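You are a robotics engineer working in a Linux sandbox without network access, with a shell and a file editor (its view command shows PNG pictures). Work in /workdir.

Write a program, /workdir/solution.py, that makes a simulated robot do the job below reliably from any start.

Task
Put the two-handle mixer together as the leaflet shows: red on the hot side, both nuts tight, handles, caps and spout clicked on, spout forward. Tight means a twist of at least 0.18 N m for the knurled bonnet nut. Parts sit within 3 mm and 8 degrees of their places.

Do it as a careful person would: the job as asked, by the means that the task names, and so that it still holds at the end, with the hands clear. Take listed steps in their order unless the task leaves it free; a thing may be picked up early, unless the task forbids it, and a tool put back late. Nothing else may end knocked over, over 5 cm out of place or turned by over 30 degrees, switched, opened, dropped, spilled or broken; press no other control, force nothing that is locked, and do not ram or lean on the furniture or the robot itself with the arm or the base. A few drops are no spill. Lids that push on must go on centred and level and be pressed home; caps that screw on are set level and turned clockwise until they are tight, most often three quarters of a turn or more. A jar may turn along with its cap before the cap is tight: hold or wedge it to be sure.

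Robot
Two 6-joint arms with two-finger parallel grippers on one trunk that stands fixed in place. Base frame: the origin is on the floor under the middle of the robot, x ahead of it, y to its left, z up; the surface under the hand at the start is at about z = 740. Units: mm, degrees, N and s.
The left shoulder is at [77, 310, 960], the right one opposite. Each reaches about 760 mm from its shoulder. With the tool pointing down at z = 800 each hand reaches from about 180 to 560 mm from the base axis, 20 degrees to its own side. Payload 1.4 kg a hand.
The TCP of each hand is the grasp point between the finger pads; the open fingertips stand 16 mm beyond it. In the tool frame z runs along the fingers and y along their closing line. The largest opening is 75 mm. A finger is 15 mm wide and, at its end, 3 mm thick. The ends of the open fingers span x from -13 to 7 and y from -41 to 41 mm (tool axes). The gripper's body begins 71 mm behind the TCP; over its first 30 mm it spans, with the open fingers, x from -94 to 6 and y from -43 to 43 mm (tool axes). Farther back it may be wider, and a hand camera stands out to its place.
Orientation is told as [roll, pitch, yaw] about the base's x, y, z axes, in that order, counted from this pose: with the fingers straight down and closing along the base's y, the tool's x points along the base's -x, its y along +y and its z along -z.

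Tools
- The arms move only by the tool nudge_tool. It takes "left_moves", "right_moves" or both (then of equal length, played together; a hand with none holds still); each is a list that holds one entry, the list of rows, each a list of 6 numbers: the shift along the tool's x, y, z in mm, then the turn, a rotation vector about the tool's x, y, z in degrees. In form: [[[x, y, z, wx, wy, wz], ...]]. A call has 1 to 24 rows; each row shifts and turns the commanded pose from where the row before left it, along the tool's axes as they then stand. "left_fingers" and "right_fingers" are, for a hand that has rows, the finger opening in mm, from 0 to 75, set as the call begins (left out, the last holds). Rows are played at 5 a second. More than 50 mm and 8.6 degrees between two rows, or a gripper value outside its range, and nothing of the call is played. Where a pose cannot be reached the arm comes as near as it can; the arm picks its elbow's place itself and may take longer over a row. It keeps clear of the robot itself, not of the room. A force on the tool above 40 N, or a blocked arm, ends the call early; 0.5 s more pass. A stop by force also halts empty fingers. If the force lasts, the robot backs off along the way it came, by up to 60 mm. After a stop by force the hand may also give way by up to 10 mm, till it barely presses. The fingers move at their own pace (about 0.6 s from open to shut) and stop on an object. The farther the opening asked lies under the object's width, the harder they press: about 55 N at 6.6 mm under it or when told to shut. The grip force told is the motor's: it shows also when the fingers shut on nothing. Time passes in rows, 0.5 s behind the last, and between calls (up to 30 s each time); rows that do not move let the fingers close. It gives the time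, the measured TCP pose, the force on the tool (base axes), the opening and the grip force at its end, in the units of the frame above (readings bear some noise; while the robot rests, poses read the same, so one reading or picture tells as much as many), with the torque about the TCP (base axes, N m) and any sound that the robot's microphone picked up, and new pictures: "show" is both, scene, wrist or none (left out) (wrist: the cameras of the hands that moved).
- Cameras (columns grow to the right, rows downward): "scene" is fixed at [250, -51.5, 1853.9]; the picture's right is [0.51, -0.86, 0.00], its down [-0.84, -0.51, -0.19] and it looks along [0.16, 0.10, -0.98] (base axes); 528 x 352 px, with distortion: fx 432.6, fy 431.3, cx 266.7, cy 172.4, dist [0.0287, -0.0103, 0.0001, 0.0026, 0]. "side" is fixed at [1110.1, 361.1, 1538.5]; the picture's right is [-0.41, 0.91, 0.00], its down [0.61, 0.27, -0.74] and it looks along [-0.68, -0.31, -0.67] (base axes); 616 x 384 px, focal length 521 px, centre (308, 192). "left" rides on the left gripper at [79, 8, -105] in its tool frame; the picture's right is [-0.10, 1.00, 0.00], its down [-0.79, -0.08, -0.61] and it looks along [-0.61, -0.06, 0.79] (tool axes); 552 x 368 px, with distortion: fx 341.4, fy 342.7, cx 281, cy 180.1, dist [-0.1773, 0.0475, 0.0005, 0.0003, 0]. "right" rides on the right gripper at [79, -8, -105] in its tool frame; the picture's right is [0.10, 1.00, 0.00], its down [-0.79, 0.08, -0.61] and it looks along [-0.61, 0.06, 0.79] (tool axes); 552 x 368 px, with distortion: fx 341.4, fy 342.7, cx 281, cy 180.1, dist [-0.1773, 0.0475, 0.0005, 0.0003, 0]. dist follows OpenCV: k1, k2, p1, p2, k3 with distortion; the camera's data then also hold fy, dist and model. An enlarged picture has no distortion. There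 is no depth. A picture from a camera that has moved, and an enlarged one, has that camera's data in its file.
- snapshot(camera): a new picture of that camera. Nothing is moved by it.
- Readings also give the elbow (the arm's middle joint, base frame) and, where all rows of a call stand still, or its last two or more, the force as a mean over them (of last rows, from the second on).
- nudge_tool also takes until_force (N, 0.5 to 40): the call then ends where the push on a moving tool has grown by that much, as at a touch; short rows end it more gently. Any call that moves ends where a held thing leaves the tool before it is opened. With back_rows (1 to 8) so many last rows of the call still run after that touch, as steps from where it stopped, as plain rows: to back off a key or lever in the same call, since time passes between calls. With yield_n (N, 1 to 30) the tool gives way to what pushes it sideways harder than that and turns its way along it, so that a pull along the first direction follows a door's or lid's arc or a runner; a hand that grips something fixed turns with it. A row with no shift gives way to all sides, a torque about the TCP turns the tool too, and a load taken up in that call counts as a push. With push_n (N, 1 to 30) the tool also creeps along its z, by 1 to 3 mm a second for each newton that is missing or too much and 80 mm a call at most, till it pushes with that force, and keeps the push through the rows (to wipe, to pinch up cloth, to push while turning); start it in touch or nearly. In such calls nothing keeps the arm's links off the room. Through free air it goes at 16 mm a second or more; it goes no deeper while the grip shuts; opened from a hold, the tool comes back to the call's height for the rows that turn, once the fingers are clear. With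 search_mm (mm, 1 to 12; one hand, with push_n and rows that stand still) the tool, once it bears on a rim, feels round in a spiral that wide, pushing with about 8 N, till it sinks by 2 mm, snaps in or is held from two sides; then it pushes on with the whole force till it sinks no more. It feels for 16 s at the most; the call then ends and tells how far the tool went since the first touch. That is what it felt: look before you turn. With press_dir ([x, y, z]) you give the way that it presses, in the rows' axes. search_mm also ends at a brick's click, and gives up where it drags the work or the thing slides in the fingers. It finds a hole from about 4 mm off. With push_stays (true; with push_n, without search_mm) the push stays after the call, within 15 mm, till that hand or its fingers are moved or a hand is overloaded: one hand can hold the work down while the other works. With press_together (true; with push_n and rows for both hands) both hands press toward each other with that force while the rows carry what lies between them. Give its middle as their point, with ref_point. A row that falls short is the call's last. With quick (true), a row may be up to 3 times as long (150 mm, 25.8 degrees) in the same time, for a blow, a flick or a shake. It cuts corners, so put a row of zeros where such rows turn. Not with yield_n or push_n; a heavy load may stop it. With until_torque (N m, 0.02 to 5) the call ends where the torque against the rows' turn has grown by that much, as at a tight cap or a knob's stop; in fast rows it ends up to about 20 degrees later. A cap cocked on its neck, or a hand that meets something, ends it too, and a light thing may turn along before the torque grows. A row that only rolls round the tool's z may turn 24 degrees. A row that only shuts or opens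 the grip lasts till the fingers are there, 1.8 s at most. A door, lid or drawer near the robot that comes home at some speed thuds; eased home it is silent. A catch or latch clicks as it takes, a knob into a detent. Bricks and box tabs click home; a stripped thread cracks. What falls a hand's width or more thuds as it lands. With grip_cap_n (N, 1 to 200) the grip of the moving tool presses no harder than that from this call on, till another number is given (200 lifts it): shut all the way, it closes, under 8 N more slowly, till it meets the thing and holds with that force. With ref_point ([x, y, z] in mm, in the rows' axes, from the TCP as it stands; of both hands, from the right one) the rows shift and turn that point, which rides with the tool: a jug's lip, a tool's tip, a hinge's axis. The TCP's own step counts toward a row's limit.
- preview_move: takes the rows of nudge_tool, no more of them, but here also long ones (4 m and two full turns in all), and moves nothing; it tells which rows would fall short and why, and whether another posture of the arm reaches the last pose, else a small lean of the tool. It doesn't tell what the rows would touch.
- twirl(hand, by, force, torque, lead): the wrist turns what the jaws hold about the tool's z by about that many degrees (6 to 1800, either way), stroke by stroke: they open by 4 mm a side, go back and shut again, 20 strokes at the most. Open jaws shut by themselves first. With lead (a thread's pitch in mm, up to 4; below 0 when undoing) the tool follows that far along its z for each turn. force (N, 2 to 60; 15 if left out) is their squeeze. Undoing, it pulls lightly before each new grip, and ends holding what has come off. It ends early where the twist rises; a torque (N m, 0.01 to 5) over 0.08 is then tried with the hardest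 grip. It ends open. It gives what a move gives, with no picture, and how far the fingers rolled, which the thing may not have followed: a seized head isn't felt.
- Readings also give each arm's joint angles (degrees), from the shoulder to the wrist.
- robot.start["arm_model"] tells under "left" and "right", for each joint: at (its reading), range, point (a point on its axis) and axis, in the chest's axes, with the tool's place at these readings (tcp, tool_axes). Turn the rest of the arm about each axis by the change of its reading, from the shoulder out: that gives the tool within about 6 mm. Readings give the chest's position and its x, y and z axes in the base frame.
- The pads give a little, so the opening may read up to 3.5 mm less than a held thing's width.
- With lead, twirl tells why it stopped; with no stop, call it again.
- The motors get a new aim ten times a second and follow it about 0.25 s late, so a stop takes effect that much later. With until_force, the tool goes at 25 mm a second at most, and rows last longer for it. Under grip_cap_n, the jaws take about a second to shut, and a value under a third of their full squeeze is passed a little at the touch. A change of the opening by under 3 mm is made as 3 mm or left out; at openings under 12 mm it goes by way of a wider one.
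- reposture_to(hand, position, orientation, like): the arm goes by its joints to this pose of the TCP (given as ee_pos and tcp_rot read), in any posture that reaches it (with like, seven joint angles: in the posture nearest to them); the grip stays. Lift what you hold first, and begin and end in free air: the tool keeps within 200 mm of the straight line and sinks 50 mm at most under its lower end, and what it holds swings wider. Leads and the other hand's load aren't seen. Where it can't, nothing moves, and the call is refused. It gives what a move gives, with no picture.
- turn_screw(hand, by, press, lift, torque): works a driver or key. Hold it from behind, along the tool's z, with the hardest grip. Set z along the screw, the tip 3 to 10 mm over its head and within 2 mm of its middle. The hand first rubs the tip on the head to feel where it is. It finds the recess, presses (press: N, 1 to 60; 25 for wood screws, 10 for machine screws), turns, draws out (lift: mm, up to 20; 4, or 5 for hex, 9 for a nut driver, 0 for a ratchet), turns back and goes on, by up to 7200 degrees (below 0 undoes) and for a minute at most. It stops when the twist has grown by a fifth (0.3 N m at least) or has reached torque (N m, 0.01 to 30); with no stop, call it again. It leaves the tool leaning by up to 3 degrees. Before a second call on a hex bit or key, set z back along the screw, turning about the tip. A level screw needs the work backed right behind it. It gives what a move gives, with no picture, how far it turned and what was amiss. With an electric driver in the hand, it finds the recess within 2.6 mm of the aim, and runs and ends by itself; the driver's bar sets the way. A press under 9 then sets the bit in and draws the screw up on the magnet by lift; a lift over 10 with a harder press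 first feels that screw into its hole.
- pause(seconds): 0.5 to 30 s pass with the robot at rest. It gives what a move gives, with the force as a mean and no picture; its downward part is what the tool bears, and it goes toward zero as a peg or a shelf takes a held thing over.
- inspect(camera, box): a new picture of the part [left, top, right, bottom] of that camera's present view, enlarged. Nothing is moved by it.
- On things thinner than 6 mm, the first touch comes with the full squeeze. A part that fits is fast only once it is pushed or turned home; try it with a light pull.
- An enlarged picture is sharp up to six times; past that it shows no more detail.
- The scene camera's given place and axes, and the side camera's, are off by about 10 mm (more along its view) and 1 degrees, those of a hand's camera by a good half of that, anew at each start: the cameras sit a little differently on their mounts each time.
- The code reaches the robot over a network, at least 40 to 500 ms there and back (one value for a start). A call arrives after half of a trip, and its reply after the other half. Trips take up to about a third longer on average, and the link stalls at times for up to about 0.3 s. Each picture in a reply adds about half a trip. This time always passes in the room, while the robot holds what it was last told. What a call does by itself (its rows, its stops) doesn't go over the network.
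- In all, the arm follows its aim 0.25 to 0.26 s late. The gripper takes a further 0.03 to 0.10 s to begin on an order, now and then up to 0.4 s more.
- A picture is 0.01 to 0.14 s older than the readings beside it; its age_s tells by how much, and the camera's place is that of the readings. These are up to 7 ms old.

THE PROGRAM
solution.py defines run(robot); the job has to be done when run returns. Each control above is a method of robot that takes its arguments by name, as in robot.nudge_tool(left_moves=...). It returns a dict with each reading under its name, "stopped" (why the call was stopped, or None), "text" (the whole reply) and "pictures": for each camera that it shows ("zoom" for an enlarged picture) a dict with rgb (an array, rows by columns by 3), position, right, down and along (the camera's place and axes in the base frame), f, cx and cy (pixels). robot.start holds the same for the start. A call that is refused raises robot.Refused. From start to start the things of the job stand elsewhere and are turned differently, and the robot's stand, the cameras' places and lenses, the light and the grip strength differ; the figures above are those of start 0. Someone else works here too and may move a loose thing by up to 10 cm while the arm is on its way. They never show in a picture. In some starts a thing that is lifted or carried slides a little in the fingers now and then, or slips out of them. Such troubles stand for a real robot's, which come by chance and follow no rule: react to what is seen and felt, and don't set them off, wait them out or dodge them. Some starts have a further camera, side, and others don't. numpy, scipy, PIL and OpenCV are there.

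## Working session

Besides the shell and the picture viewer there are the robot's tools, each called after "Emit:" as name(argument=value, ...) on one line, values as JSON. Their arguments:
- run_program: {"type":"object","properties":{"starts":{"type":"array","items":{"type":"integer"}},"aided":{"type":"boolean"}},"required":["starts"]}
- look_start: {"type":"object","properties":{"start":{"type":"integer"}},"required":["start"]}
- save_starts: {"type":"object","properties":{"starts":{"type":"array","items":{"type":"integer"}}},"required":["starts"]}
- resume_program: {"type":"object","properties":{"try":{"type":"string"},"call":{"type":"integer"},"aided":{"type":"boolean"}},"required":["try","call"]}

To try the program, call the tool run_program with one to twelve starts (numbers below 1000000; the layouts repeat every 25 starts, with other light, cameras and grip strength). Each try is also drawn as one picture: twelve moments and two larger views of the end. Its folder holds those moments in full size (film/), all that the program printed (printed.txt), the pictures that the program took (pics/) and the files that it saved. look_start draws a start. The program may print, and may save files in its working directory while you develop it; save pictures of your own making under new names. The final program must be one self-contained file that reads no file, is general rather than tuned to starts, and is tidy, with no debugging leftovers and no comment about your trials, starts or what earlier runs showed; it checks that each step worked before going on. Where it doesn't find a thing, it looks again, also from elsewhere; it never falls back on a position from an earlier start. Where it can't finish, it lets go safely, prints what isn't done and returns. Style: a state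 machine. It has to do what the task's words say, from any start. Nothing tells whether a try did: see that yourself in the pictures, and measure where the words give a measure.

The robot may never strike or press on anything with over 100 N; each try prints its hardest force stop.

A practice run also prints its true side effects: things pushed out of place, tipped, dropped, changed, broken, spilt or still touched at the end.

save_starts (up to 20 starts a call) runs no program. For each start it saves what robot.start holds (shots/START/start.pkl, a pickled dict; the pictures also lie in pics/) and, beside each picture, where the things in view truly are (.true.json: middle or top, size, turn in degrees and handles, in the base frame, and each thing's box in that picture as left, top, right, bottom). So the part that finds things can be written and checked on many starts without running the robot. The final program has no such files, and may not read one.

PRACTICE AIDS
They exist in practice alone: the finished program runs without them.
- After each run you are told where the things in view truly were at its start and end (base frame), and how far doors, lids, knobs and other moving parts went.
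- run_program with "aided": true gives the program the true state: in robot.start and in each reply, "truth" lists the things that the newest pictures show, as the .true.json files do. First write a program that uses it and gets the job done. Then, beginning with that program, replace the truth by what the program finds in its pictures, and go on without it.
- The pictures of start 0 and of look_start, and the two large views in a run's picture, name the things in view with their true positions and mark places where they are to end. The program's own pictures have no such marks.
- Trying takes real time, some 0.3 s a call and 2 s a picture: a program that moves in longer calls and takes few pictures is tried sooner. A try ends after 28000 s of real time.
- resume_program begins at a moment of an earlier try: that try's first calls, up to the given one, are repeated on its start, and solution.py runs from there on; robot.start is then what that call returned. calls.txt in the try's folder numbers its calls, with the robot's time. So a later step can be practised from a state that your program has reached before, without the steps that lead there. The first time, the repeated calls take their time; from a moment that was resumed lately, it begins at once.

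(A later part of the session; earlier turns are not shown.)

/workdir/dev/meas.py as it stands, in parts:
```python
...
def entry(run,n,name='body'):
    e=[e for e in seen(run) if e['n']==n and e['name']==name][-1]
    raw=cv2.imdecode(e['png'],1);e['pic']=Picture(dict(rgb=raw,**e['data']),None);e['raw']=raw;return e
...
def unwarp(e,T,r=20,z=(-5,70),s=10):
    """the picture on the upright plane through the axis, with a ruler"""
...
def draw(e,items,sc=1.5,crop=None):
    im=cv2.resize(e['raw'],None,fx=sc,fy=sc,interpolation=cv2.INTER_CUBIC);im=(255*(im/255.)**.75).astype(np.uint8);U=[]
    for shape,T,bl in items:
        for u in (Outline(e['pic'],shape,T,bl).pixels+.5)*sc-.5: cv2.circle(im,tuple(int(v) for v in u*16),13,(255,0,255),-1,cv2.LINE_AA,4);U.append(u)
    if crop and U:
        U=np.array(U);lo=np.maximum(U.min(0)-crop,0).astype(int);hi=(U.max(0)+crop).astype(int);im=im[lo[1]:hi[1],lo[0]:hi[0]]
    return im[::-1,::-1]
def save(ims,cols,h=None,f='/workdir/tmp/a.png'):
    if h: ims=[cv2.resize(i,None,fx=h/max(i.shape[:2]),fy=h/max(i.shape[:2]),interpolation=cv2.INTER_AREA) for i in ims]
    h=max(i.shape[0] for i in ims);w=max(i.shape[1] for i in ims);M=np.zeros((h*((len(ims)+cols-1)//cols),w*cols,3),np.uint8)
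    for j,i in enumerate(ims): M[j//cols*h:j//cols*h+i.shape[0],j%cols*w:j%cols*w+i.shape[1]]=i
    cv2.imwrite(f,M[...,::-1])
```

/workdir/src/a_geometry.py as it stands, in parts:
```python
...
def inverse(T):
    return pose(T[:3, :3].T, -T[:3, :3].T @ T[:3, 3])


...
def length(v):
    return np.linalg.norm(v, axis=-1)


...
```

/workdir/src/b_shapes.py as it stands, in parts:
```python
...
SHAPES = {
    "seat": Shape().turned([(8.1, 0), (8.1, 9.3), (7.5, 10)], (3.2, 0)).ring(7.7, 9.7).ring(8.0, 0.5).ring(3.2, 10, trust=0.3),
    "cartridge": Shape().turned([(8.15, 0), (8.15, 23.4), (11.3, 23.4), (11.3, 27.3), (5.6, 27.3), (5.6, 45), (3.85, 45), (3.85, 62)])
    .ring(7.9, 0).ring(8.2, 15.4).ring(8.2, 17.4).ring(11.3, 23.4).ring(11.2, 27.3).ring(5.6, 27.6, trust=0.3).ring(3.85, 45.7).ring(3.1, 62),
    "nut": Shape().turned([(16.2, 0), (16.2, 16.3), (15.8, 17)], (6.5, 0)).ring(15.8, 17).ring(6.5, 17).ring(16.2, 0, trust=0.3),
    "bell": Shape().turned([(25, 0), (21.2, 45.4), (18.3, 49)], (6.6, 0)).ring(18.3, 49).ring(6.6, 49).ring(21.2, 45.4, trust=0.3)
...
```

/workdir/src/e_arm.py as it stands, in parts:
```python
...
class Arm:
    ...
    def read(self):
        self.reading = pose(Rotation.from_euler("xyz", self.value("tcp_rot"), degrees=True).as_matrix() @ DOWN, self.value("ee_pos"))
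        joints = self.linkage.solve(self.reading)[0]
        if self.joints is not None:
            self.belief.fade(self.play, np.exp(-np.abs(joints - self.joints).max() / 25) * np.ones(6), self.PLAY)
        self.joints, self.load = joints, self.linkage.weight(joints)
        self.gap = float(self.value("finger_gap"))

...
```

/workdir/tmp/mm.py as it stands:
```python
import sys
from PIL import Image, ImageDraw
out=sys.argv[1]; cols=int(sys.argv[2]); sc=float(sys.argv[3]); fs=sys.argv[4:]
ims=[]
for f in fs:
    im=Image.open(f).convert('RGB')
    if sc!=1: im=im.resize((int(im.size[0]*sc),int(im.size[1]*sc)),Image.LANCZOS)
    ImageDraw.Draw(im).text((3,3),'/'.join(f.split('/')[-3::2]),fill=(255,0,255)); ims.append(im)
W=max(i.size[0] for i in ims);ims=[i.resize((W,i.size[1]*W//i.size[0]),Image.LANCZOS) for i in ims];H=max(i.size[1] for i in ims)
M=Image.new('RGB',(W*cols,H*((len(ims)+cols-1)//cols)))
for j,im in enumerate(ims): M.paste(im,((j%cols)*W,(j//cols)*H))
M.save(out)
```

```bash
cd /workdir; cut -c1-170 runs/029_start0/printed.txt | grep -v "see body" | grep -v "truth.*\(hot\|red\)" | head -250
```

```text
517    grasp cold cartridge right -2 (25, 33.4, np.float64(13.273455122387077))
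518   see cold cartridge  ok 0.54 off [ 4.3 -3.9 -1.1  1.4 -0.7 -0. ] moved [ 3.5 -3.2 -0.1  0.8 -0.4  0. ] sur 3 0.2s
523    settle 4 [-0.1  0.  -1.5] [-0.8 -1.6  2.2 -2.  -0.8  0.2]
527    settle 3 [ 0.1  0.3 -0.1] [-0.6 -0.6  1.6 -1.6 -0.9  0.2]
529    settle 1 [-0.8  0.3 -0.7] [-0.6 -0.6  1.6 -1.8 -1.2  0.2]
530    shut 10.3 55.1
531    lift 10.0 [-1.44 -0.15 -6.95] [-1.7  0.4 -2. ]
532    lift 20.0 [ -1.38   0.1  -10.01] [-1.1  0.  -4.5]
533    lift 30.0 [-1.34  1.74 -9.3 ] [-8.2  0.5 -1.7]
535   see cold cartridge  ok 0.66 off [-0.1  2.7 -0.3  2.9  0.4 -0. ] moved [0.  1.5 0.1 2.  0.2 0. ] sur 4 0.3s
537   see cold cartridge zoom ok 0.60 off [ 0.3  0.6 -1.1 -3.2 -1.8  0. ] moved [-0.   0.4 -1.2 -2.2 -0.3 -0. ] sur 13 0.3s
537  part [-1.6  1.5 99.7] [-2.1  0.3  0.8] F [1.7 0.6 0.5] M [-0.03  0.05  0.03] dq [ 0.1 -1.7  2.2 -2.4  0.8  0.3] gap 10.3
537    truth cold cartridge [301.0, -80.0, 872.0] -47.0 2 [840.0, 903.0]
537 checkpoint offer cold cartridge
539   see cold cartridge zoom ok 0.65 off [-0.1  0.7  0.3  2.2  0.4 -0. ] moved [-0.   0.1  0.   0.3  0.1 -0. ] sur 3 0.2s
540   see cold cartridge zoom ok 0.57 off [ 0.1 -1.1  0.2 -1.  -1.6  0. ] moved [ 0.  -0.3  0.1 -0.3 -0.1  0. ] sur 14 0.2s
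545    settle 4 [-0.  -0.3  0.6] [ 0.   0.   0.  -0.4  0.8  0. ]
546    lower 87.6 [-0.1  0.  89.8] [ 0.2  0.7 -0.5]
547    lower 84.6 [ 1.7 -0.  86.9] [-5.1 -3.8 -2.1]
548    lower 81.6 [ 0.9  1.1 85.4] [ 0.5 -0.7  0.2]
549    lower 78.6 [ 0.5  0.2 81.6] [-0.7  0.1  1.2]
550    lower 75.6 [ 0.5 -0.2 77. ] [-1.9 -0.8  0. ]
551    lower 69.6 [-0.2  0.1 71.3] [-0.7 -0.1  3.3]
552    lower 63.6 [-0.2 -0.1 66.3] [-0.2 -1.3  0.9]
553    lower 60.6 [ 0.2 -0.  62.5] [-0.5  0.1  1.6]
554    lower 57.6 [-0.3 -0.1 61.6] [ 0.1 -1.3  3.6]
555    lower 54.6 [ 0.1 -0.1 61.5] [1.3 0.  5.6]
556    lower 51.6 [-0.3 -0.  61.2] [-1.  -0.8  8.8]
561   see cold cartridge zoom ok 0.67 off [ 0.2 -0.3  1.   0.5  1.  -0. ] moved [ 0.1 -0.1  0.4  0.3  0.7  0. ] sur 1 0.2s
561 INSPECT cold cartridge [ 0.05 -0.06  0.39  0.35  0.67  0.  ]
561    truth cold cartridge [300.0, -82.0, 833.0] -47.0 0 [802.0, 864.0]
561 checkpoint done cold cartridge
561    grasp cold nut right -2 (0, 54.4, np.float64(10.879278464009435))
563   see cold nut  ok 0.49 off [ 3.6  4.8 -0.7  0.3 -0.9 -0. ] moved [ 2.8  4.3 -0.   0.  -0.2 -0. ] sur 2 0.2s
565    settle 1 [ 0.1 -0.5 -0.6] [-0.4 -0.1  1.3 -1.9 -0.3 -0.1]
568    settle 2 [ 0.6 -0.3 -1.3] [-0.4 -0.1  1.3 -2.5 -0.6 -0.1]
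570    settle 1 [-0.5  0.1 -0.3] [-0.4 -0.1  1.3 -2.1 -0.9 -0.1]
571    shut 31.9 55.1
572    lift 5.0 [-1.94 -0.09 -4.11] [ 1.2  0.5 -2.3]
573    lift 10.0 [-2.08 -0.08 -6.12] [-0.1  0.1 -1.4]
574    lift 15.0 [-0.78  1.01 -6.66] [-1.8  0.  -2.2]
576   see cold cartridge zoom ok 0.63 off [ 0.1 -0.1  0.6 -0.   0.3  0. ] moved [ 0.   0.   0.1 -0.   0.1  0. ] sur 1 0.1s
576   see cold nut zoom ok 0.49 off [ 0.   1.6 -3.  -1.1 -0.5 -0. ] moved [ 0.1  0.6 -1.3 -0.9  0.  -0. ] sur 3 0.2s
578   see cold cartridge zoom ok 0.55 off [ 0.1  0.5 -0.6 -0.2 -0.7  0.1] moved [-0.1  0.2 -0.5 -0.3 -0.4 -0.1] sur 5 0.1s
578   see cold nut zoom ok 0.68 off [-0.1  1.  -1.1  0.2 -0.4 -0. ] moved [-0.1  0.7 -1.   0.2 -0.1 -0. ] sur 3 0.1s
578  part [ -1.1   1.6 137.9] [-1.6  0.3  0.6] F [-0.5  0.7 -1. ] M [-0.03  0.   -0.01] dq [-0.  -1.4  2.1 -2.   0.5  0.7] gap 31.9
578    truth knurled bonnet nut [301.0, -80.0, 887.0] -167.0 1 [878.0, 896.0]
578 checkpoint offer cold nut
580   see cold cartridge zoom ok 0.57 off [-0.   0.3  0.1  0.  -0.   0. ] moved [-0.   0.1  0.   0.  -0.  -0.1] sur 2 0.1s
580   see cold nut zoom ok 0.49 off [-0.   0.5 -0.9 -0.3 -0.5 -0. ] moved [-0.  0. -0. -0. -0. -0.] sur 1 0.1s
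581   see cold cartridge zoom ok 0.56 off [-0.   0.1  0.2  0.  -0.2  0. ] moved [ 0.  0.  0. -0. -0. -0.] sur 1 0.1s
581   see cold nut zoom ok 0.58 off [-0.  -0.  -2.4 -0.1 -0.4 -0. ] moved [-0.  -0.1 -2.4 -0.  -0.1  0. ] sur 46 0.1s
589    settle 7 [-0.3 -0.1  1.1] [-0.2 -1.2  0.9 -0.8  0.2  0.2]
590    lower 126.1 [ -0.2   0.4 128.9] [ 0.  -0.7 -0.6]
591    lower 123.1 [ -0.7   1.3 127.1] [0. 1. 1.]
592    lower 120.1 [ -0.7   0.8 125.1] [4.4 3.1 1.4]
593    lower 117.1 [  0.1  -0.6 122. ] [-0.4  0.4  0.3]
594    lower 114.1 [  0.7   0.5 118.9] [-0.4 -0.2  0.8]
595    lower 111.1 [  0.8   0.8 116.2] [-0.2  0.9  1.4]
596    lower 105.1 [  0.8  -0.4 109.3] [2.3 2.  1.9]
597    lower 99.1 [ -0.4  -0.6 104.7] [ 0.  -0.3  1.1]
598    lower 93.1 [-0.4 -0.4 97.6] [-0.2 -0.9  0.6]
599    lower 87.1 [-0.6  0.4 93.8] [0.1 1.2 0.4]
600    lower 81.1 [-0.2 -0.5 86.5] [3.2 2.3 0.8]
601    lower 78.1 [ 0.3  0.1 83.7] [3.5 2.8 0.8]
602    lower 75.1 [-0.7 -0.3 80.4] [-0.2  0.3  0.9]
603    lower 72.1 [-0.1 -0.5 79.4] [-0.2  0.9  2.5]
604    lower 69.1 [ 0.1 -0.4 79.2] [-0.6  0.3  3.1]
610    settle 1 [-0.9 -0.1  1.2] [-0.1 -1.2  1.6 -1.7  0.5  0.4]
613    stroke 168 0.13 [-0.81  0.35 -0.84] 31.6
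618    settle 1 [-0.2 -0.9 -0.8] [-0.1 -1.2  1.6 -2.   0.4  0.4]
621    stroke 167 0.06 [-1.03  0.66 -2.68] 31.3
625    settle 0 [0.2 0.1 0.6] [-0.1 -1.2  1.6 -2.   0.4  0.4]
628    stroke 167 0.07 [-1.14  0.67 -2.13] 32.1
632    settle 0 [-0.2 -0.8  0.9] [-0.1 -1.2  1.6 -2.   0.4  0.4]
635    stroke 167 0.1 [-1.42  0.47 -1.4 ] 31.3
639    settle 0 [-0.3 -0.  -0.3] [-0.1 -1.2  1.6 -2.   0.4  0.4]
642    stroke 167 0.11 [-1.6   0.77 -2.4 ] 31.9
646    settle 0 [-0.5 -0.7  0.1] [-0.1 -1.2  1.6 -2.   0.4  0.4]
649    stroke 167 0.06 [-1.66  0.84 -1.94] 31.3
653    settle 0 [-0.2 -0.5  0.5] [-0.1 -1.2  1.6 -2.   0.4  0.4]
   [656] nudge_tool: stopped in row 14 (right hand): the torque grew by the amount asked; the commanded pose is now the measured one
656    stroke 102 -0.12 [-2.23 -0.79 -0.67] 31.9
657    extra 4.0 0.6 0.35
658    extra 6.0 1.4 0.5
660    tight 1107.4537805406255
660 SCREW True
662   see cold nut zoom ok 0.47 off [-0.3  0.3 -2.2 -0.2 -0.2  0. ] moved [-0.1 -0.  -1.3 -0.  -0.1  0. ] sur 1 0.2s
662 INSPECT cold nut [ 0.05  0.15 -1.3   0.08  0.24 -0.1 ]
662    truth knurled bonnet nut [299.0, -83.0, 827.0] 172.0 0 [818.0, 835.0]
662 checkpoint done cold nut
662    grasp cold bell right 5 (15, 67, np.float64(19.590817188915935))
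664   see cold bell  ok 0.64 off [ 2.2  2.8 -1.8 -1.  -0.6  0. ] moved [ 2.   2.8 -0.1 -0.4 -0.3 -0. ] sur 4 0.3s
668    settle 3 [ 0.6 -1.1 -0.6] [-0.7 -0.5  1.4 -0.1 -0.   0.5]
670    settle 1 [-0.3 -0.5  0.5] [-0.7 -0.5  1.4 -0.5 -0.5  0.5]
671    settle 0 [-1.  -0.6 -0.1] [-0.7 -0.5  1.4 -0.5 -0.5  0.5]
672    shut 43.2 27.6
673    lift 5.0 [-1.97  0.06 -4.37] [-1.6  0.5 -1.4]
674    lift 10.0 [-2.    0.37 -6.3 ] [-1.  -0.6 -1.1]
675    lift 15.0 [-2.17  1.2  -8.97] [ 0.6 -0.3 -1.7]
677   see cold cartridge zoom ok 0.49 off [-0.1 -0.1 -0.   0.1 -0.1  0. ] moved [ 0.  -0.   0.   0.  -0.1  0.1] sur 1 0.1s
677   see cold bell zoom ok 0.59 off [ 0.4  2.5 -2.7  0.5 -1.2  0. ] moved [ 0.1  1.5 -1.9  0.2 -0.2 -0. ] sur 8 0.2s
679   see cold cartridge zoom ok 0.63 off [-0.3  0.3 -0.8 -0.2 -0.3  0. ] moved [ 0.   0.  -0.2 -0.1 -0.2 -0. ] sur 7 0.1s
679   see cold bell zoom ok 0.45 off [ 0.3 -0.5 -0.1  0.5 -0.4  0. ] moved [ 0.  -0.1  0.2  0.4 -0.1 -0. ] sur 2 0.1s
679  part [ -0.4   0.6 139.1] [ 0.8 -0.2  1.1] F [0.2 0.4 0.8] M [0.03 0.06 0.04] dq [-0.1  0.2  0.2 -0.3  0.3  0.8] gap 43.2
679    truth cover bell [300.0, 69.0, 816.0] -128.0 0 [792.0, 841.0]
679    truth cover bell [299.0, -82.0, 905.0] -54.0 1 [879.0, 930.0]
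679 checkpoint offer cold bell
681   see cold cartridge zoom NO 0.00 off [0. 0. 0. 0. 0. 0.] moved [0. 0. 0. 0. 0. 0.] sur 1 0.0s
681   see cold bell zoom ok 0.58 off [ 0.2  1.  -1.  -0.1 -0.9  0. ] moved [ 0.   0.2 -0.2 -0.1 -0.1 -0. ] sur 3 0.2s
682   see cold cartridge zoom ok 0.65 off [-0.2  0.1 -0.2 -0.1 -0.1 -0. ] moved [ 0.  -0.  -0.  -0.  -0.1 -0.1] sur 2 0.1s
682   see cold bell zoom ok 0.42 off [ 0.4  0.  -0.5 -0.1 -0.9  0. ] moved [ 0.   0.1 -0.1 -0.  -0.1 -0. ] sur 3 0.1s
684    settle 1 [ 0.  -0.3  0.2] [ 0.   0.   0.  -0.1 -0.1  0. ]
685    lower 125.2 [ -0.1   1.5 126.2] [3.3 2.3 2. ]
686    lower 122.2 [ -0.1   0.1 123.4] [0.1 0.8 0. ]
687    lower 119.2 [ -0.2   0.1 119.6] [-0.9  0.   0. ]
688    lower 116.2 [ -0.4   0.  117.3] [-1.   0.4  0.6]
689    lower 110.2 [  0.2   0.4 111.2] [-2.6 -1.1  0.8]
690    lower 104.2 [  0.1   0.2 105.3] [ 0.1 -0.1  1.5]
691    lower 98.2 [ 0.6 -1.6 97.9] [-6.9 -3.4 -2.9]
692    lower 92.2 [ 0.9  1.  93.8] [-0.6 -0.3  0.4]
693    lower 86.2 [ 0.8  0.5 87.5] [-0.4  0.1  1.9]
694    lower 80.2 [ 0.2 -0.1 81.5] [ 0.  -0.4  2.1]
695    lower 74.2 [-1.2 -0.3 75.3] [0.5 0.3 0.3]
696    lower 68.2 [-0.6 -0.7 69.2] [-3.9 -2.  -0.2]
697    lower 62.2 [-0.9 -0.6 63.6] [-0.3  0.   0.4]
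698    lower 56.2 [-0.1  0.7 57.6] [-0.8  0.   0.6]
699    lower 53.2 [ 0.3  0.3 54.3] [0.5 0.  0.4]
700    lower 50.2 [-0.3  0.3 51.6] [-0.8  0.3  0.5]
701    lower 47.2 [-0.4  0.5 51.1] [0.8 0.6 3.7]
702    lower 44.2 [-0.3  0.4 50.9] [-1.1 -0.4  4.6]
703    lower 41.2 [-0.6  0.5 50.7] [-0.1 -1.1  6.6]
708   see cold bell zoom ok 0.64 off [-0.9  1.5 -1.9  0.1  0.2  0. ] moved [ 0.   0.4 -0.5 -0.7  0.   0. ] sur 5 0.2s
708 INSPECT cold bell [ 0.03  0.65 -0.71 -0.71  0.1  -0.19]
708    truth cover bell [300.0, 69.0, 816.0] -128.0 0 [792.0, 841.0]
708    truth cover bell [300.0, -83.0, 816.0] -53.0 0 [792.0, 841.0]
708 checkpoint done cold bell
708    grasp cold handle right 85 (5, 65.4, np.float64(7.762907478811144))
711   see cold handle  ok 0.45 off [ 5.6 -5.1 -0.2 -0.3 -0.2 -0. ] moved [ 5.  -4.  -0.  -0.1 -0.1  0. ] sur 1 0.2s
716    settle 4 [ 1.3 -0.6  1.9] [-0.8 -1.8  2.3 -1.2  0.   0.4]
719    settle 2 [ 0.3 -0.6  0.6] [-0.5 -1.   2.5 -1.5  0.1  0.4]
722    settle 2 [ 0.4 -0.5  0.6] [-0.4 -0.7  2.5 -1.6  0.1  0.5]
723    shut 42.9 55.0
724    lift 5.0 [-0.99 -0.03 -4.61] [-4.5  0.2 -0.6]
725    lift 10.0 [-2.06  0.39 -8.24] [-0.7 -0.1 -0.2]
726    lift 15.0 [ -2.45   0.36 -10.26] [-0.2 -0.6 -1.2]
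729   see cold cartridge zoom ok 0.57 off [-0.  -0.2 -0.   0.1 -0.1  0. ] moved [ 0.  -0.   0.   0.  -0.   0.1] sur 1 0.1s
729   see cold handle zoom ok 0.51 off [-0.3  4.3 -2.8 -1.2  0.4 -0. ] moved [-0.   2.7 -1.  -1.9  0.1 -0. ] sur 10 0.2s
731   see cold cartridge zoom ok 0.57 off [-0.2  0.1 -0.5 -0.1 -0.2  0. ] moved [ 0.   0.  -0.1 -0.  -0.1  0. ] sur 3 0.1s
731   see cold handle zoom ok 0.47 off [-0.   1.7 -1.3  1.3 -0.5 -0. ] moved [-0.   1.1 -1.   1.  -0.2 -0. ] sur 5 0.2s
731  part [ -3.5   6.8 142. ] [-0.7  0.4  0.9] F [-0.4  0.2  1.1] M [-0.01  0.07 -0.02] dq [-0.4 -0.2  1.5 -1.1  0.5  0.6] gap 42.9
731    truth blue banded handle [303.0, -75.0, 899.0] -134.0 1 [883.0, 914.0]
731 checkpoint offer cold handle
733   see cold cartridge zoom ok 0.65 off [ 0.4 -0.1 -0.1  0.   0.4 -0.1] moved [-0.   0.  -0.  -0.   0.2 -0.1] sur 4 0.1s
733   see cold handle zoom ok 0.50 off [-0.2  0.6 -0.8 -0.4  0.4  0. ] moved [-0.   0.1 -0.1 -0.1  0.   0. ] sur 1 0.3s
734   see cold cartridge zoom ok 0.56 off [-0.1  0.1 -0.  -0.1 -0.1  0. ] moved [ 0. -0. -0. -0. -0.  0.] sur 1 0.1s
734   see cold handle zoom ok 0.44 off [-0.   0.2 -0.3  0.5 -0.3 -0. ] moved [ 0.   0.1 -0.1  0.2 -0.  -0. ] sur 1 0.1s
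738    settle 3 [ 0.3 -0.2 -0.7] [0.  0.  0.  0.1 0.3 0. ]
739    lower 124.3 [  0.6   0.5 126.1] [-5.8 -4.7 -2.8]
740    lower 121.3 [  0.7   1.8 125.3] [1.  2.3 1.1]
741    lower 118.3 [  0.8   0.5 121.8] [-0.9  0.5  0.8]
742    lower 115.3 [  0.2   0.3 119.4] [ 0.2 -0.3  0.8]
743    lower 112.3 [  0.3   0.4 115.5] [0.3 0.1 1.2]
744    lower 106.3 [  0.2  -0.6 108.5] [-3.2 -3.3 -0.8]
745    lower 103.3 [  0.2  -0.3 108.2] [-1.1 -1.3  3. ]
746    lower 100.3 [  0.2  -0.2 108.1] [-1.1  0.1  4.6]
747    lower 97.3 [  0.2   0.5 107.7] [0.7 1.  6.5]
749    press 8 [-0.4  -0.02 -0.07] [-0.3 -0.6  6.2]
750    press 11 [-0.22 -0.72 -0.37] [-0.6  0.3  9.2]
751    press 14 [-0.23 -0.72 -0.76] [ 0.9  1.1 12.7]
752    press 17 [-0.1  -0.93 -1.04] [-0.3  0.5 15.5]
   [753] nudge_tool: heard: snap
753    press 20 [-1.04 -0.67 -2.34] [-0.5  0.7 17.5]
754 PRESS True
758   see cold handle zoom ok 0.55 off [-0.5 -0.1 -0.8 -1.  -0.3 -0. ] moved [-0.2 -0.1 -0.2 -0.3 -0.4  0. ] sur 1 0.3s
758 INSPECT cold handle [-0.05  0.15 -0.51 -0.32 -0.22 -0.16]
758    truth blue banded handle [299.0, -82.0, 864.0] -132.0 0 [848.0, 879.0]
758 checkpoint done cold handle
758    grasp cold cap right 2 (5, 44, np.float64(30.0))
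760   see cold cap  ok 0.63 off [ 2.4  0.1 -0.4  0.3 -0.2 -0. ] moved [ 2.2  0.1 -0.   0.1 -0.   0. ] sur 0 0.2s
762    settle 1 [ 0.1  1.3 -1.5] [-0.4 -0.3  1.4 -0.7 -0.   0.4]
764    settle 1 [-0.1  1.1 -0.1] [-0.5 -0.4  1.9 -1.1 -0.   0.5]
765    settle 0 [0.2 1.2 0.3] [-0.5 -0.4  1.9 -1.1 -0.   0.5]
766    shut 20.2 54.9
767    lift 5.0 [-1.42  0.3  -4.51] [ 1.2  0.2 -1.3]
768    lift 10.0 [-2.84  0.2  -6.64] [ 1.3  0.2 -2.7]
769    lift 15.0 [-1.38  1.21 -6.65] [-8.9 -0.7  0. ]
771   see cold handle zoom ok 0.54 off [-0.1  0.1  0.5  0.   0.4 -0. ] moved [-0.   0.   0.2 -0.   0.1 -0. ] sur 1 0.2s
771   see cold cap zoom ok 0.59 off [-0.   1.8 -3.5 -0.3 -0.6 -0. ] moved [ 0.1  0.1 -1.3 -0.2  0.1 -0. ] sur 3 0.2s
773   see cold handle zoom ok 0.56 off [-0.1  0.7 -0.3  0.3 -0.   0.2] moved [-0.1  0.2 -0.2  0.2  0.   0. ] sur 2 0.2s
773   see cold cap zoom ok 0.52 off [ 0.1  0.9 -1.4  0.3 -0.8 -0. ] moved [-0.1  0.8 -1.   0.3 -0.1 -0. ] sur 3 0.1s
773  part [  0.8   2.8 154.3] [-0.  -0.   1.1] F [ 0.  -0.7  0. ] M [-0.03  0.03 -0.03] dq [ 0.1 -0.2  0.9 -0.6  0.1  1. ] gap 20.2
773    truth cold index cap [302.0, -81.0, 903.0] 179.0 1 [895.0, 911.0]
773 checkpoint offer cold cap
775   see cold handle zoom ok 0.50 off [-0.2 -0.1 -0.1 -0.1  0.2 -0. ] moved [-0. -0.  0. -0.  0. -0.] sur 0 0.2s
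775   see cold cap zoom ok 0.56 off [-0.   0.7 -1.1 -0.6 -0.6 -0. ] moved [ 0.   0.  -0.  -0.1 -0.   0. ] sur 0 0.2s
776   see cold handle zoom ok 0.55 off [ 0.1  0.2 -0.1  0.3  0.1  0. ] moved [-0.   0.  -0.   0.1  0.   0. ] sur 0 0.1s
776   see cold cap zoom ok 0.53 off [ 0.1 -0.1  0.1 -0.6 -0.9 -0. ] moved [ 0.  -0.   0.  -0.1 -0.   0. ] sur 1 0.1s
779    settle 2 [ 0.3  0.1 -1.1] [-0.  -0.7  0.9 -0.5  0.   0.9]
780    lower 138.9 [  0.3   0.2 139.5] [0.9 1.2 0.3]
781    lower 135.9 [ -0.2   1.7 138. ] [ 1.2 -0.1  1. ]
782    lower 132.9 [ -0.5   0.2 135.3] [1.  0.5 0.4]
783    lower 129.9 [ -0.4  -0.5 132.9] [1.6 1.3 2.6]
784    lower 126.9 [  0.8  -0.4 132.7] [0.3 0.6 4.8]
785    lower 123.9 [  0.3  -0.3 132.6] [0.5 0.4 5.2]
786    lower 120.9 [ -0.7  -0.1 132.3] [2.8 1.7 8. ]
788    press 8 [ 0.8  -0.77 -0.14] [-1.7 -0.4  5.7]
789    press 11 [ 0.72 -0.84 -0.53] [ 0.9  0.4 10.1]
790    press 14 [ 1.08 -1.26 -0.73] [-1.  -0.1 11.6]
791    press 17 [ 0.5  -0.88 -1.01] [ 0.7  0.1 14.9]
   [792] nudge_tool: heard: snap
792    press 20 [ 0.44 -1.32 -2.41] [ 0.1  0.3 16.7]
793 PRESS True
797   see cold cap zoom ok 0.60 off [-0.3  0.6 -2.1  0.   0.4  0. ] moved [ 0.1  0.1 -1.  -0.2  0.2  0. ] sur 1 0.2s
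797 INSPECT cold cap [-0.11  0.51 -1.45 -0.21  0.16 -0.16]
797    truth cold index cap [299.0, -82.0, 881.0] 179.0 0 [873.0, 889.0]
797 checkpoint done cold cap
797    grasp spout right 0 (25, 38.6, np.float64(11.23560494747528))
799   see spout  ok 0.46 off [-3.1 -3.4 -0.2 -0.4  1.1  4. ] moved [-2.4 -2.8 -0.  -0.3  0.9  3.8] sur 3 0.2s
803    settle 3 [-1.   0.8 -1.1] [-0.9 -1.2  1.9 -0.8 -0.1  0.2]
808    settle 4 [-0.3 -0.2 -0.6] [-0.8 -0.9  2.1 -1.1  0.2  0.3]
813    settle 4 [ 1.1 -0.9  2.7] [-0.7  0.1  2.  -1.3  0.2  0.4]
814    shut 16.2 55.0
815    lift 13.333333333333334 [-0.78  0.47 -9.06] [11.9 -2.9 -2.2]
816    lift 26.666666666666668 [ -2.65   0.23 -16.34] [-2.4 -0.2 -2.2]
817    lift 40.0 [ -2.74   0.05 -17.2 ] [ 3.6 -1.8 -1.3]
820   see spout  ok 0.47 off [ 0.1  1.7  3.7  1.2 -0.2 -2.7] moved [-0.1  1.7  3.6  1.1 -0.1 -2.4] sur 29 0.2s
822   see spout zoom ok 0.41 off [ 0.5  0.7 -1.2  1.1 -1.2 -1. ] moved [ 0.1  0.6 -1.2  1.1 -1.  -0.7] sur 26 0.3s
822  part [ 0.6 -1.8 94. ] [ 1.8 -1.6 -1.8] F [ 0.  -0.4 -1.2] M [0.02 0.01 0.01] dq [-0.3  0.2 -0.1  0.   0.2  0.9] gap 16.2
822    truth faucet spout [262.0, -5.0, 891.0] -91.0 2 [831.0, 950.0]
822 checkpoint offer spout
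824   see spout  ok 0.48 off [-0.1 -0.5  1.5 -0.5  1.2  0.4] moved [ 0.1 -0.5  1.5 -0.5  1.1  0.3] sur 23 0.4s
825   see spout zoom ok 0.40 off [ 0.3  1.1 -1.6  0.7 -0.9 -0.2] moved [ 0.   1.  -1.6  0.6 -0.7 -0.1] sur 24 0.3s
828    settle 2 [ 0.4 -0.1 -0.1] [ 0.   0.   0.  -0.3  0.7  0. ]
829    lower 77.4 [ 0.1  0.8 78.7] [1.2 1.1 0. ]
830    lower 74.4 [ 0.5  0.1 76.1] [-0.3 -1.2 -0.8]
831    lower 71.4 [ 0.4  0.9 71.9] [0.7 0.1 0.7]
832    lower 68.4 [-0.1 -0.5 69.2] [2.  2.2 1.7]
833    lower 62.4 [ 0.4  0.5 63.8] [0.4 0.3 0. ]
834    lower 56.4 [ 0.1  0.6 57.9] [ 0.6  0.4 -0.3]
835    lower 53.4 [ 0.1  0.4 54.7] [ 2.9  4.2 -1. ]
836    lower 50.4 [-0.4  0.8 54.3] [1.3 3.2 3.9]
837    lower 47.4 [-0.4  0.7 53.5] [-0.5  0.3  4. ]
838    lower 44.4 [-0.4  0.8 53.4] [-0.4  0.3  7.1]
839    lower 41.4 [-0.7  0.5 53.1] [-2.5 -2.2  7.6]
841    press 8 [-0.63 -0.57 -0.16] [-1.1  0.2  6.7]
842    press 11 [-1.49 -0.45 -0.74] [ 0.2  1.4 11. ]
843    press 14 [-1.97 -0.38 -1.21] [ 0.3  0.7 13.6]
844    press 17 [-2.49 -1.24 -1.58] [ 0.9  0.9 15.3]
845    press 20 [-2.7  -2.09 -2.25] [-0.4 -0.1 19.2]
```

```bash
cd /workdir; python3 tmp/mm.py tmp/a.png 6 0.38 $(ls runs/029_start0/v*.jpg | grep -v body)
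```

```text
(no output)
```

View /workdir/tmp/a.png

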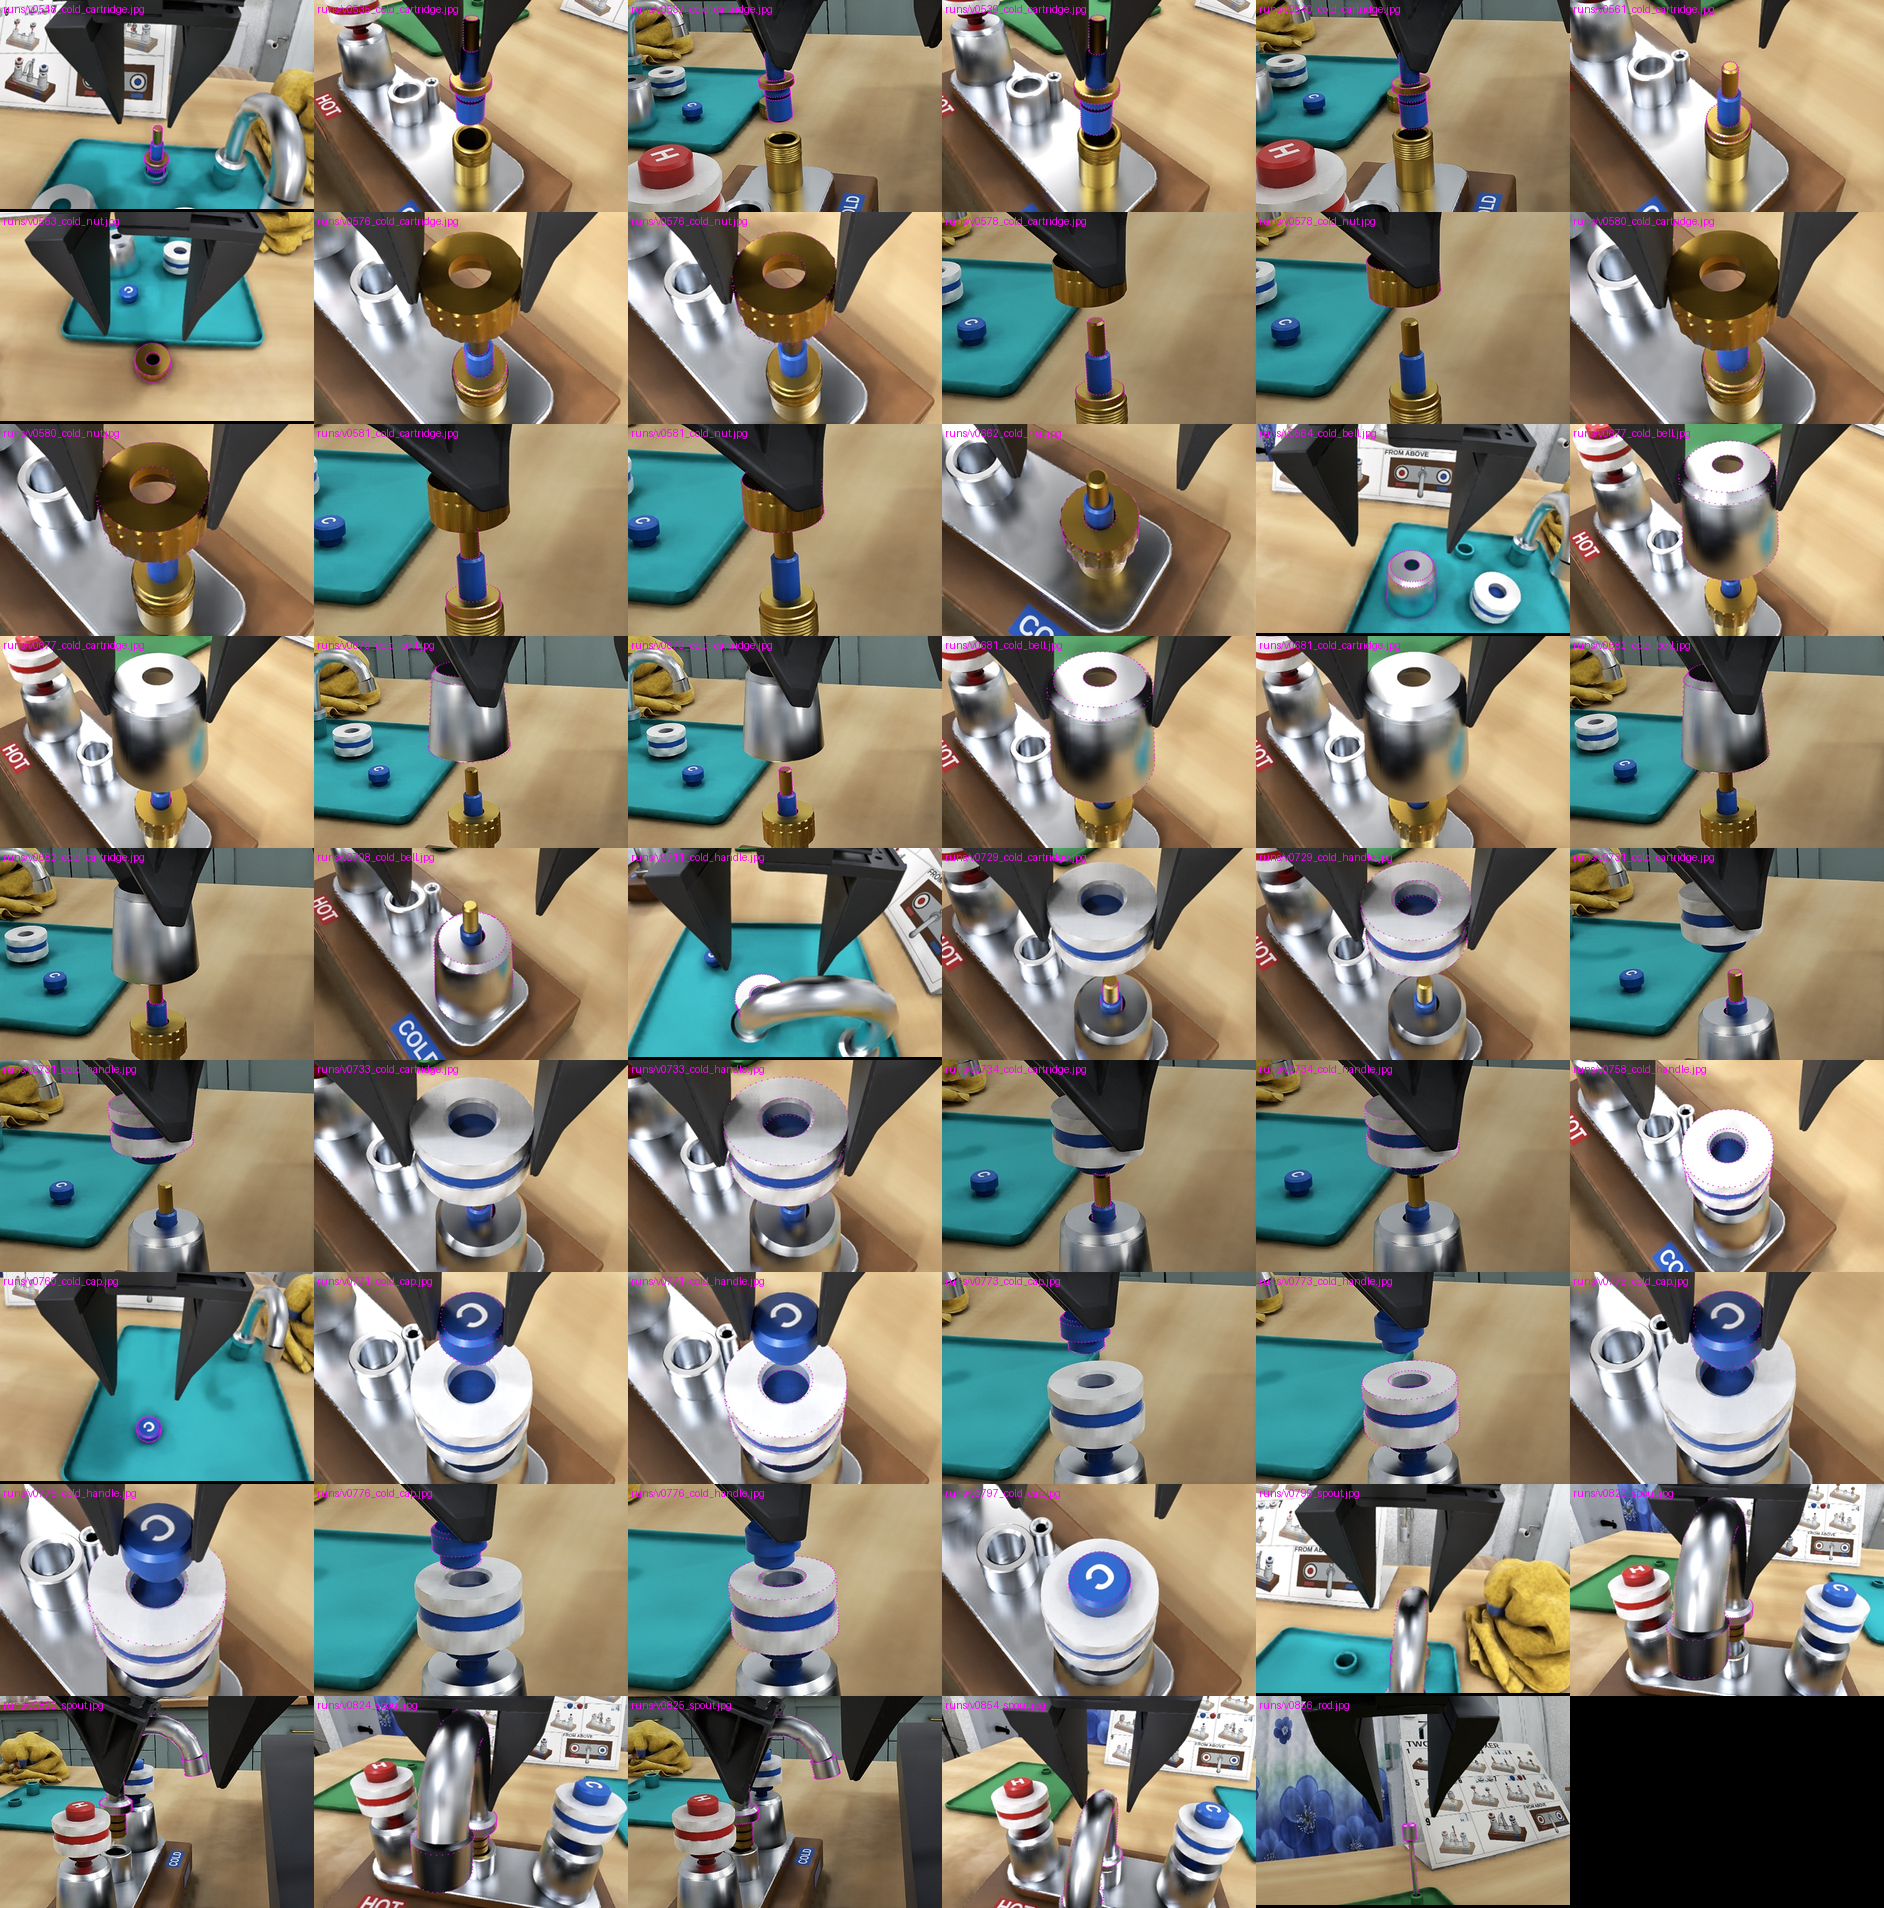

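```bash
cd /workdir; cat > tmp/t.py <<'P'
exec(open('/workdir/dev/meas.py').read())
ims=[]
for n,name,r,z in ((578,'cold nut',20,(-10,35)),(679,'cold bell',30,(-12,60)),(731,'cold handle',25,(-8,42)),(773,'cold cap',15,(-8,25)),(578,'cold cartridge',15,(15,66)),(773,'cold handle',25,(-8,42))):
    e=entry('029',n,name);T=e['T'];eye=inverse(T)[:3,3];print(name,'tan elev at z0,20: %.3f %.3f'%(eye[2]/length(eye[:2]),(eye[2]-20)/length(eye[:2])))
    ims.append(unwarp(e,T,r,z,int(600/max(2*r,z[1]-z[0]))))
save(ims,3)
P
python3 tmp/t.py
```

```text
cold nut tan elev at z0,20: 0.408 0.353
cold bell tan elev at z0,20: 0.402 0.348
cold handle tan elev at z0,20: 0.397 0.342
cold cap tan elev at z0,20: 0.395 0.341
cold cartridge tan elev at z0,20: 0.605 0.551
cold handle tan elev at z0,20: 0.518 0.465
```

View /workdir/tmp/a.png

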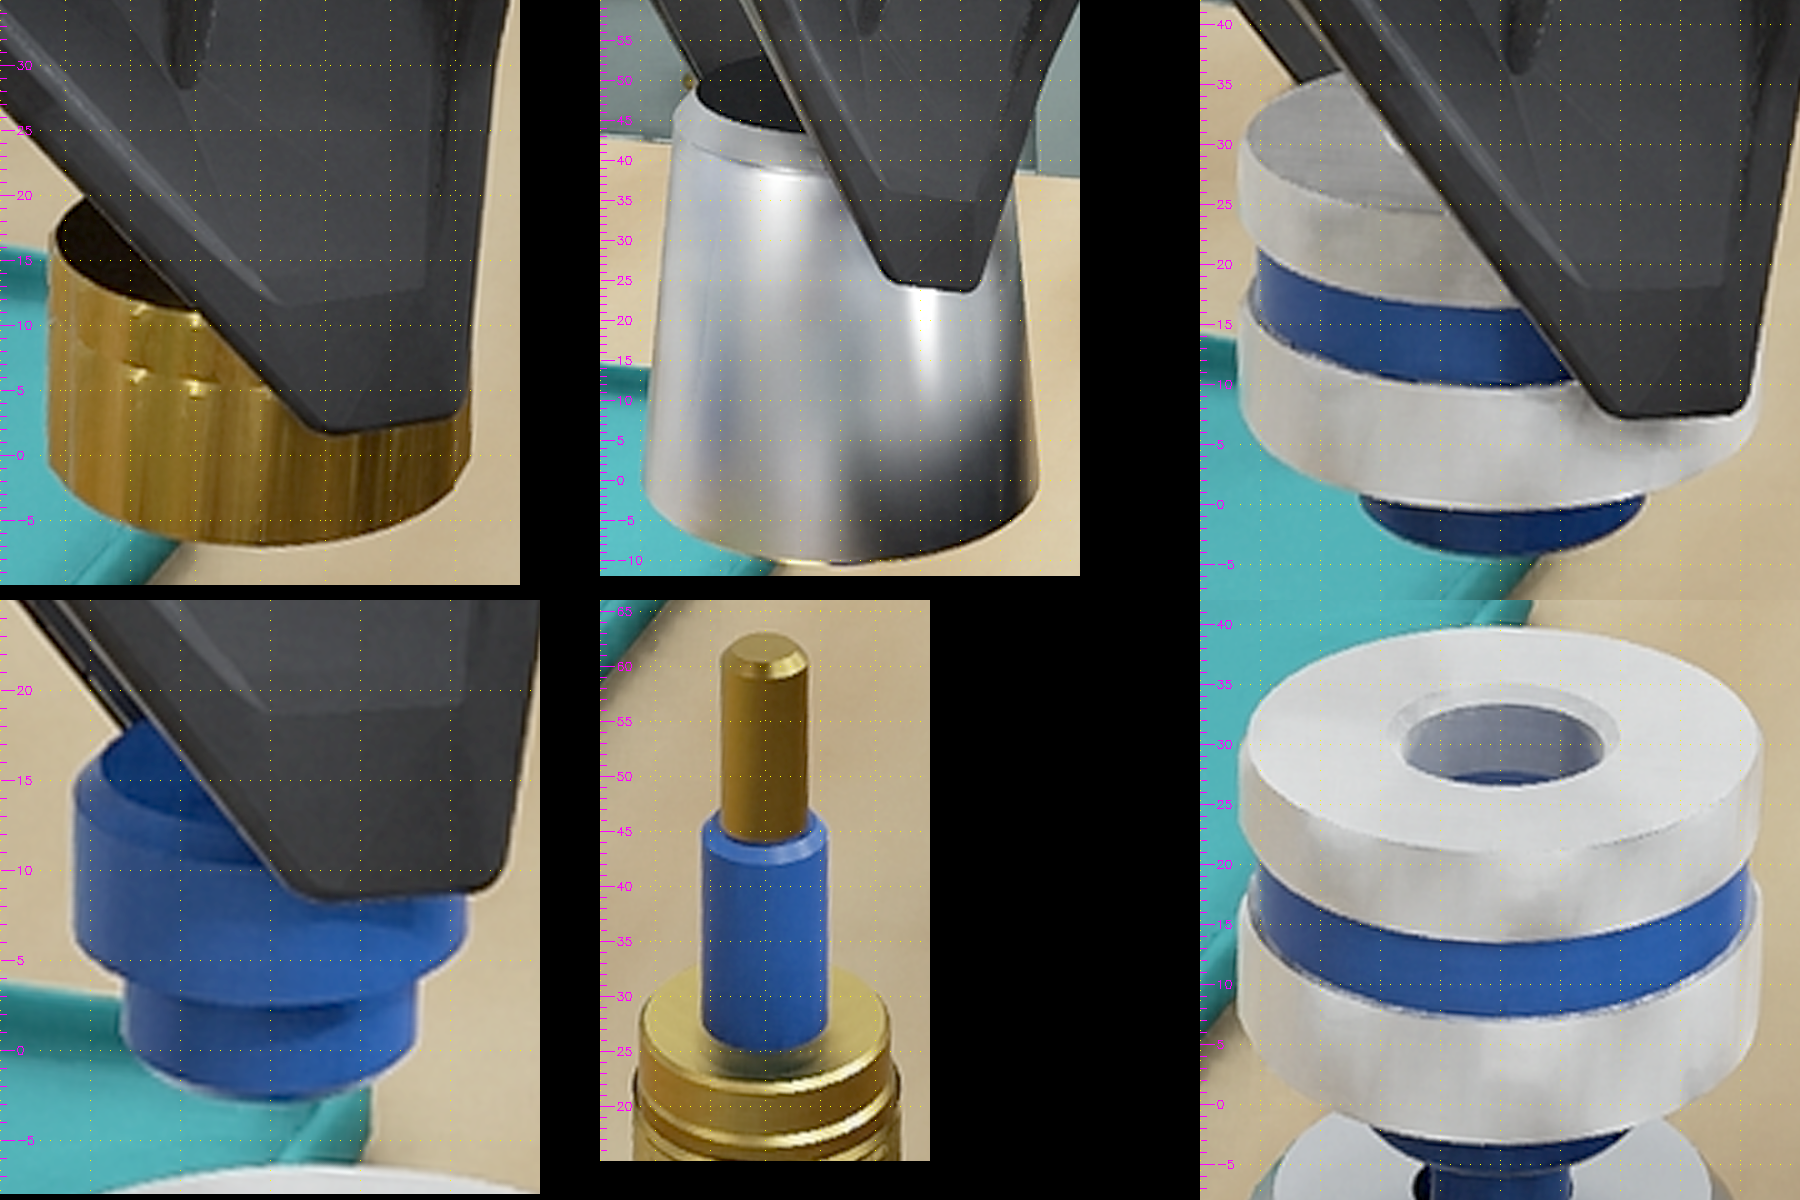

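```bash
cd /workdir; cat > tmp/t.py <<'P'
exec(open('/workdir/dev/meas.py').read())
ims=[]
for n in (820,822,825,854):
    e=entry('029',n,'spout');ims.append(draw(e,[(SHAPES['spout'],e['fit'],())],2.2,25))
e=entry('029',822,'spout');T=e['fit'];eye=inverse(T)[:3,3];print(eye[2]/length(eye[:2]));ims.append(unwarp(e,T,20,(-12,45),13))
e=entry('029',856,'rod');ims.append(draw(e,[(SHAPES['rod'],e['fit'],())],4,80))
save(ims,3,650)
P
python3 tmp/t.py
```

```text
0.450268233211328
```

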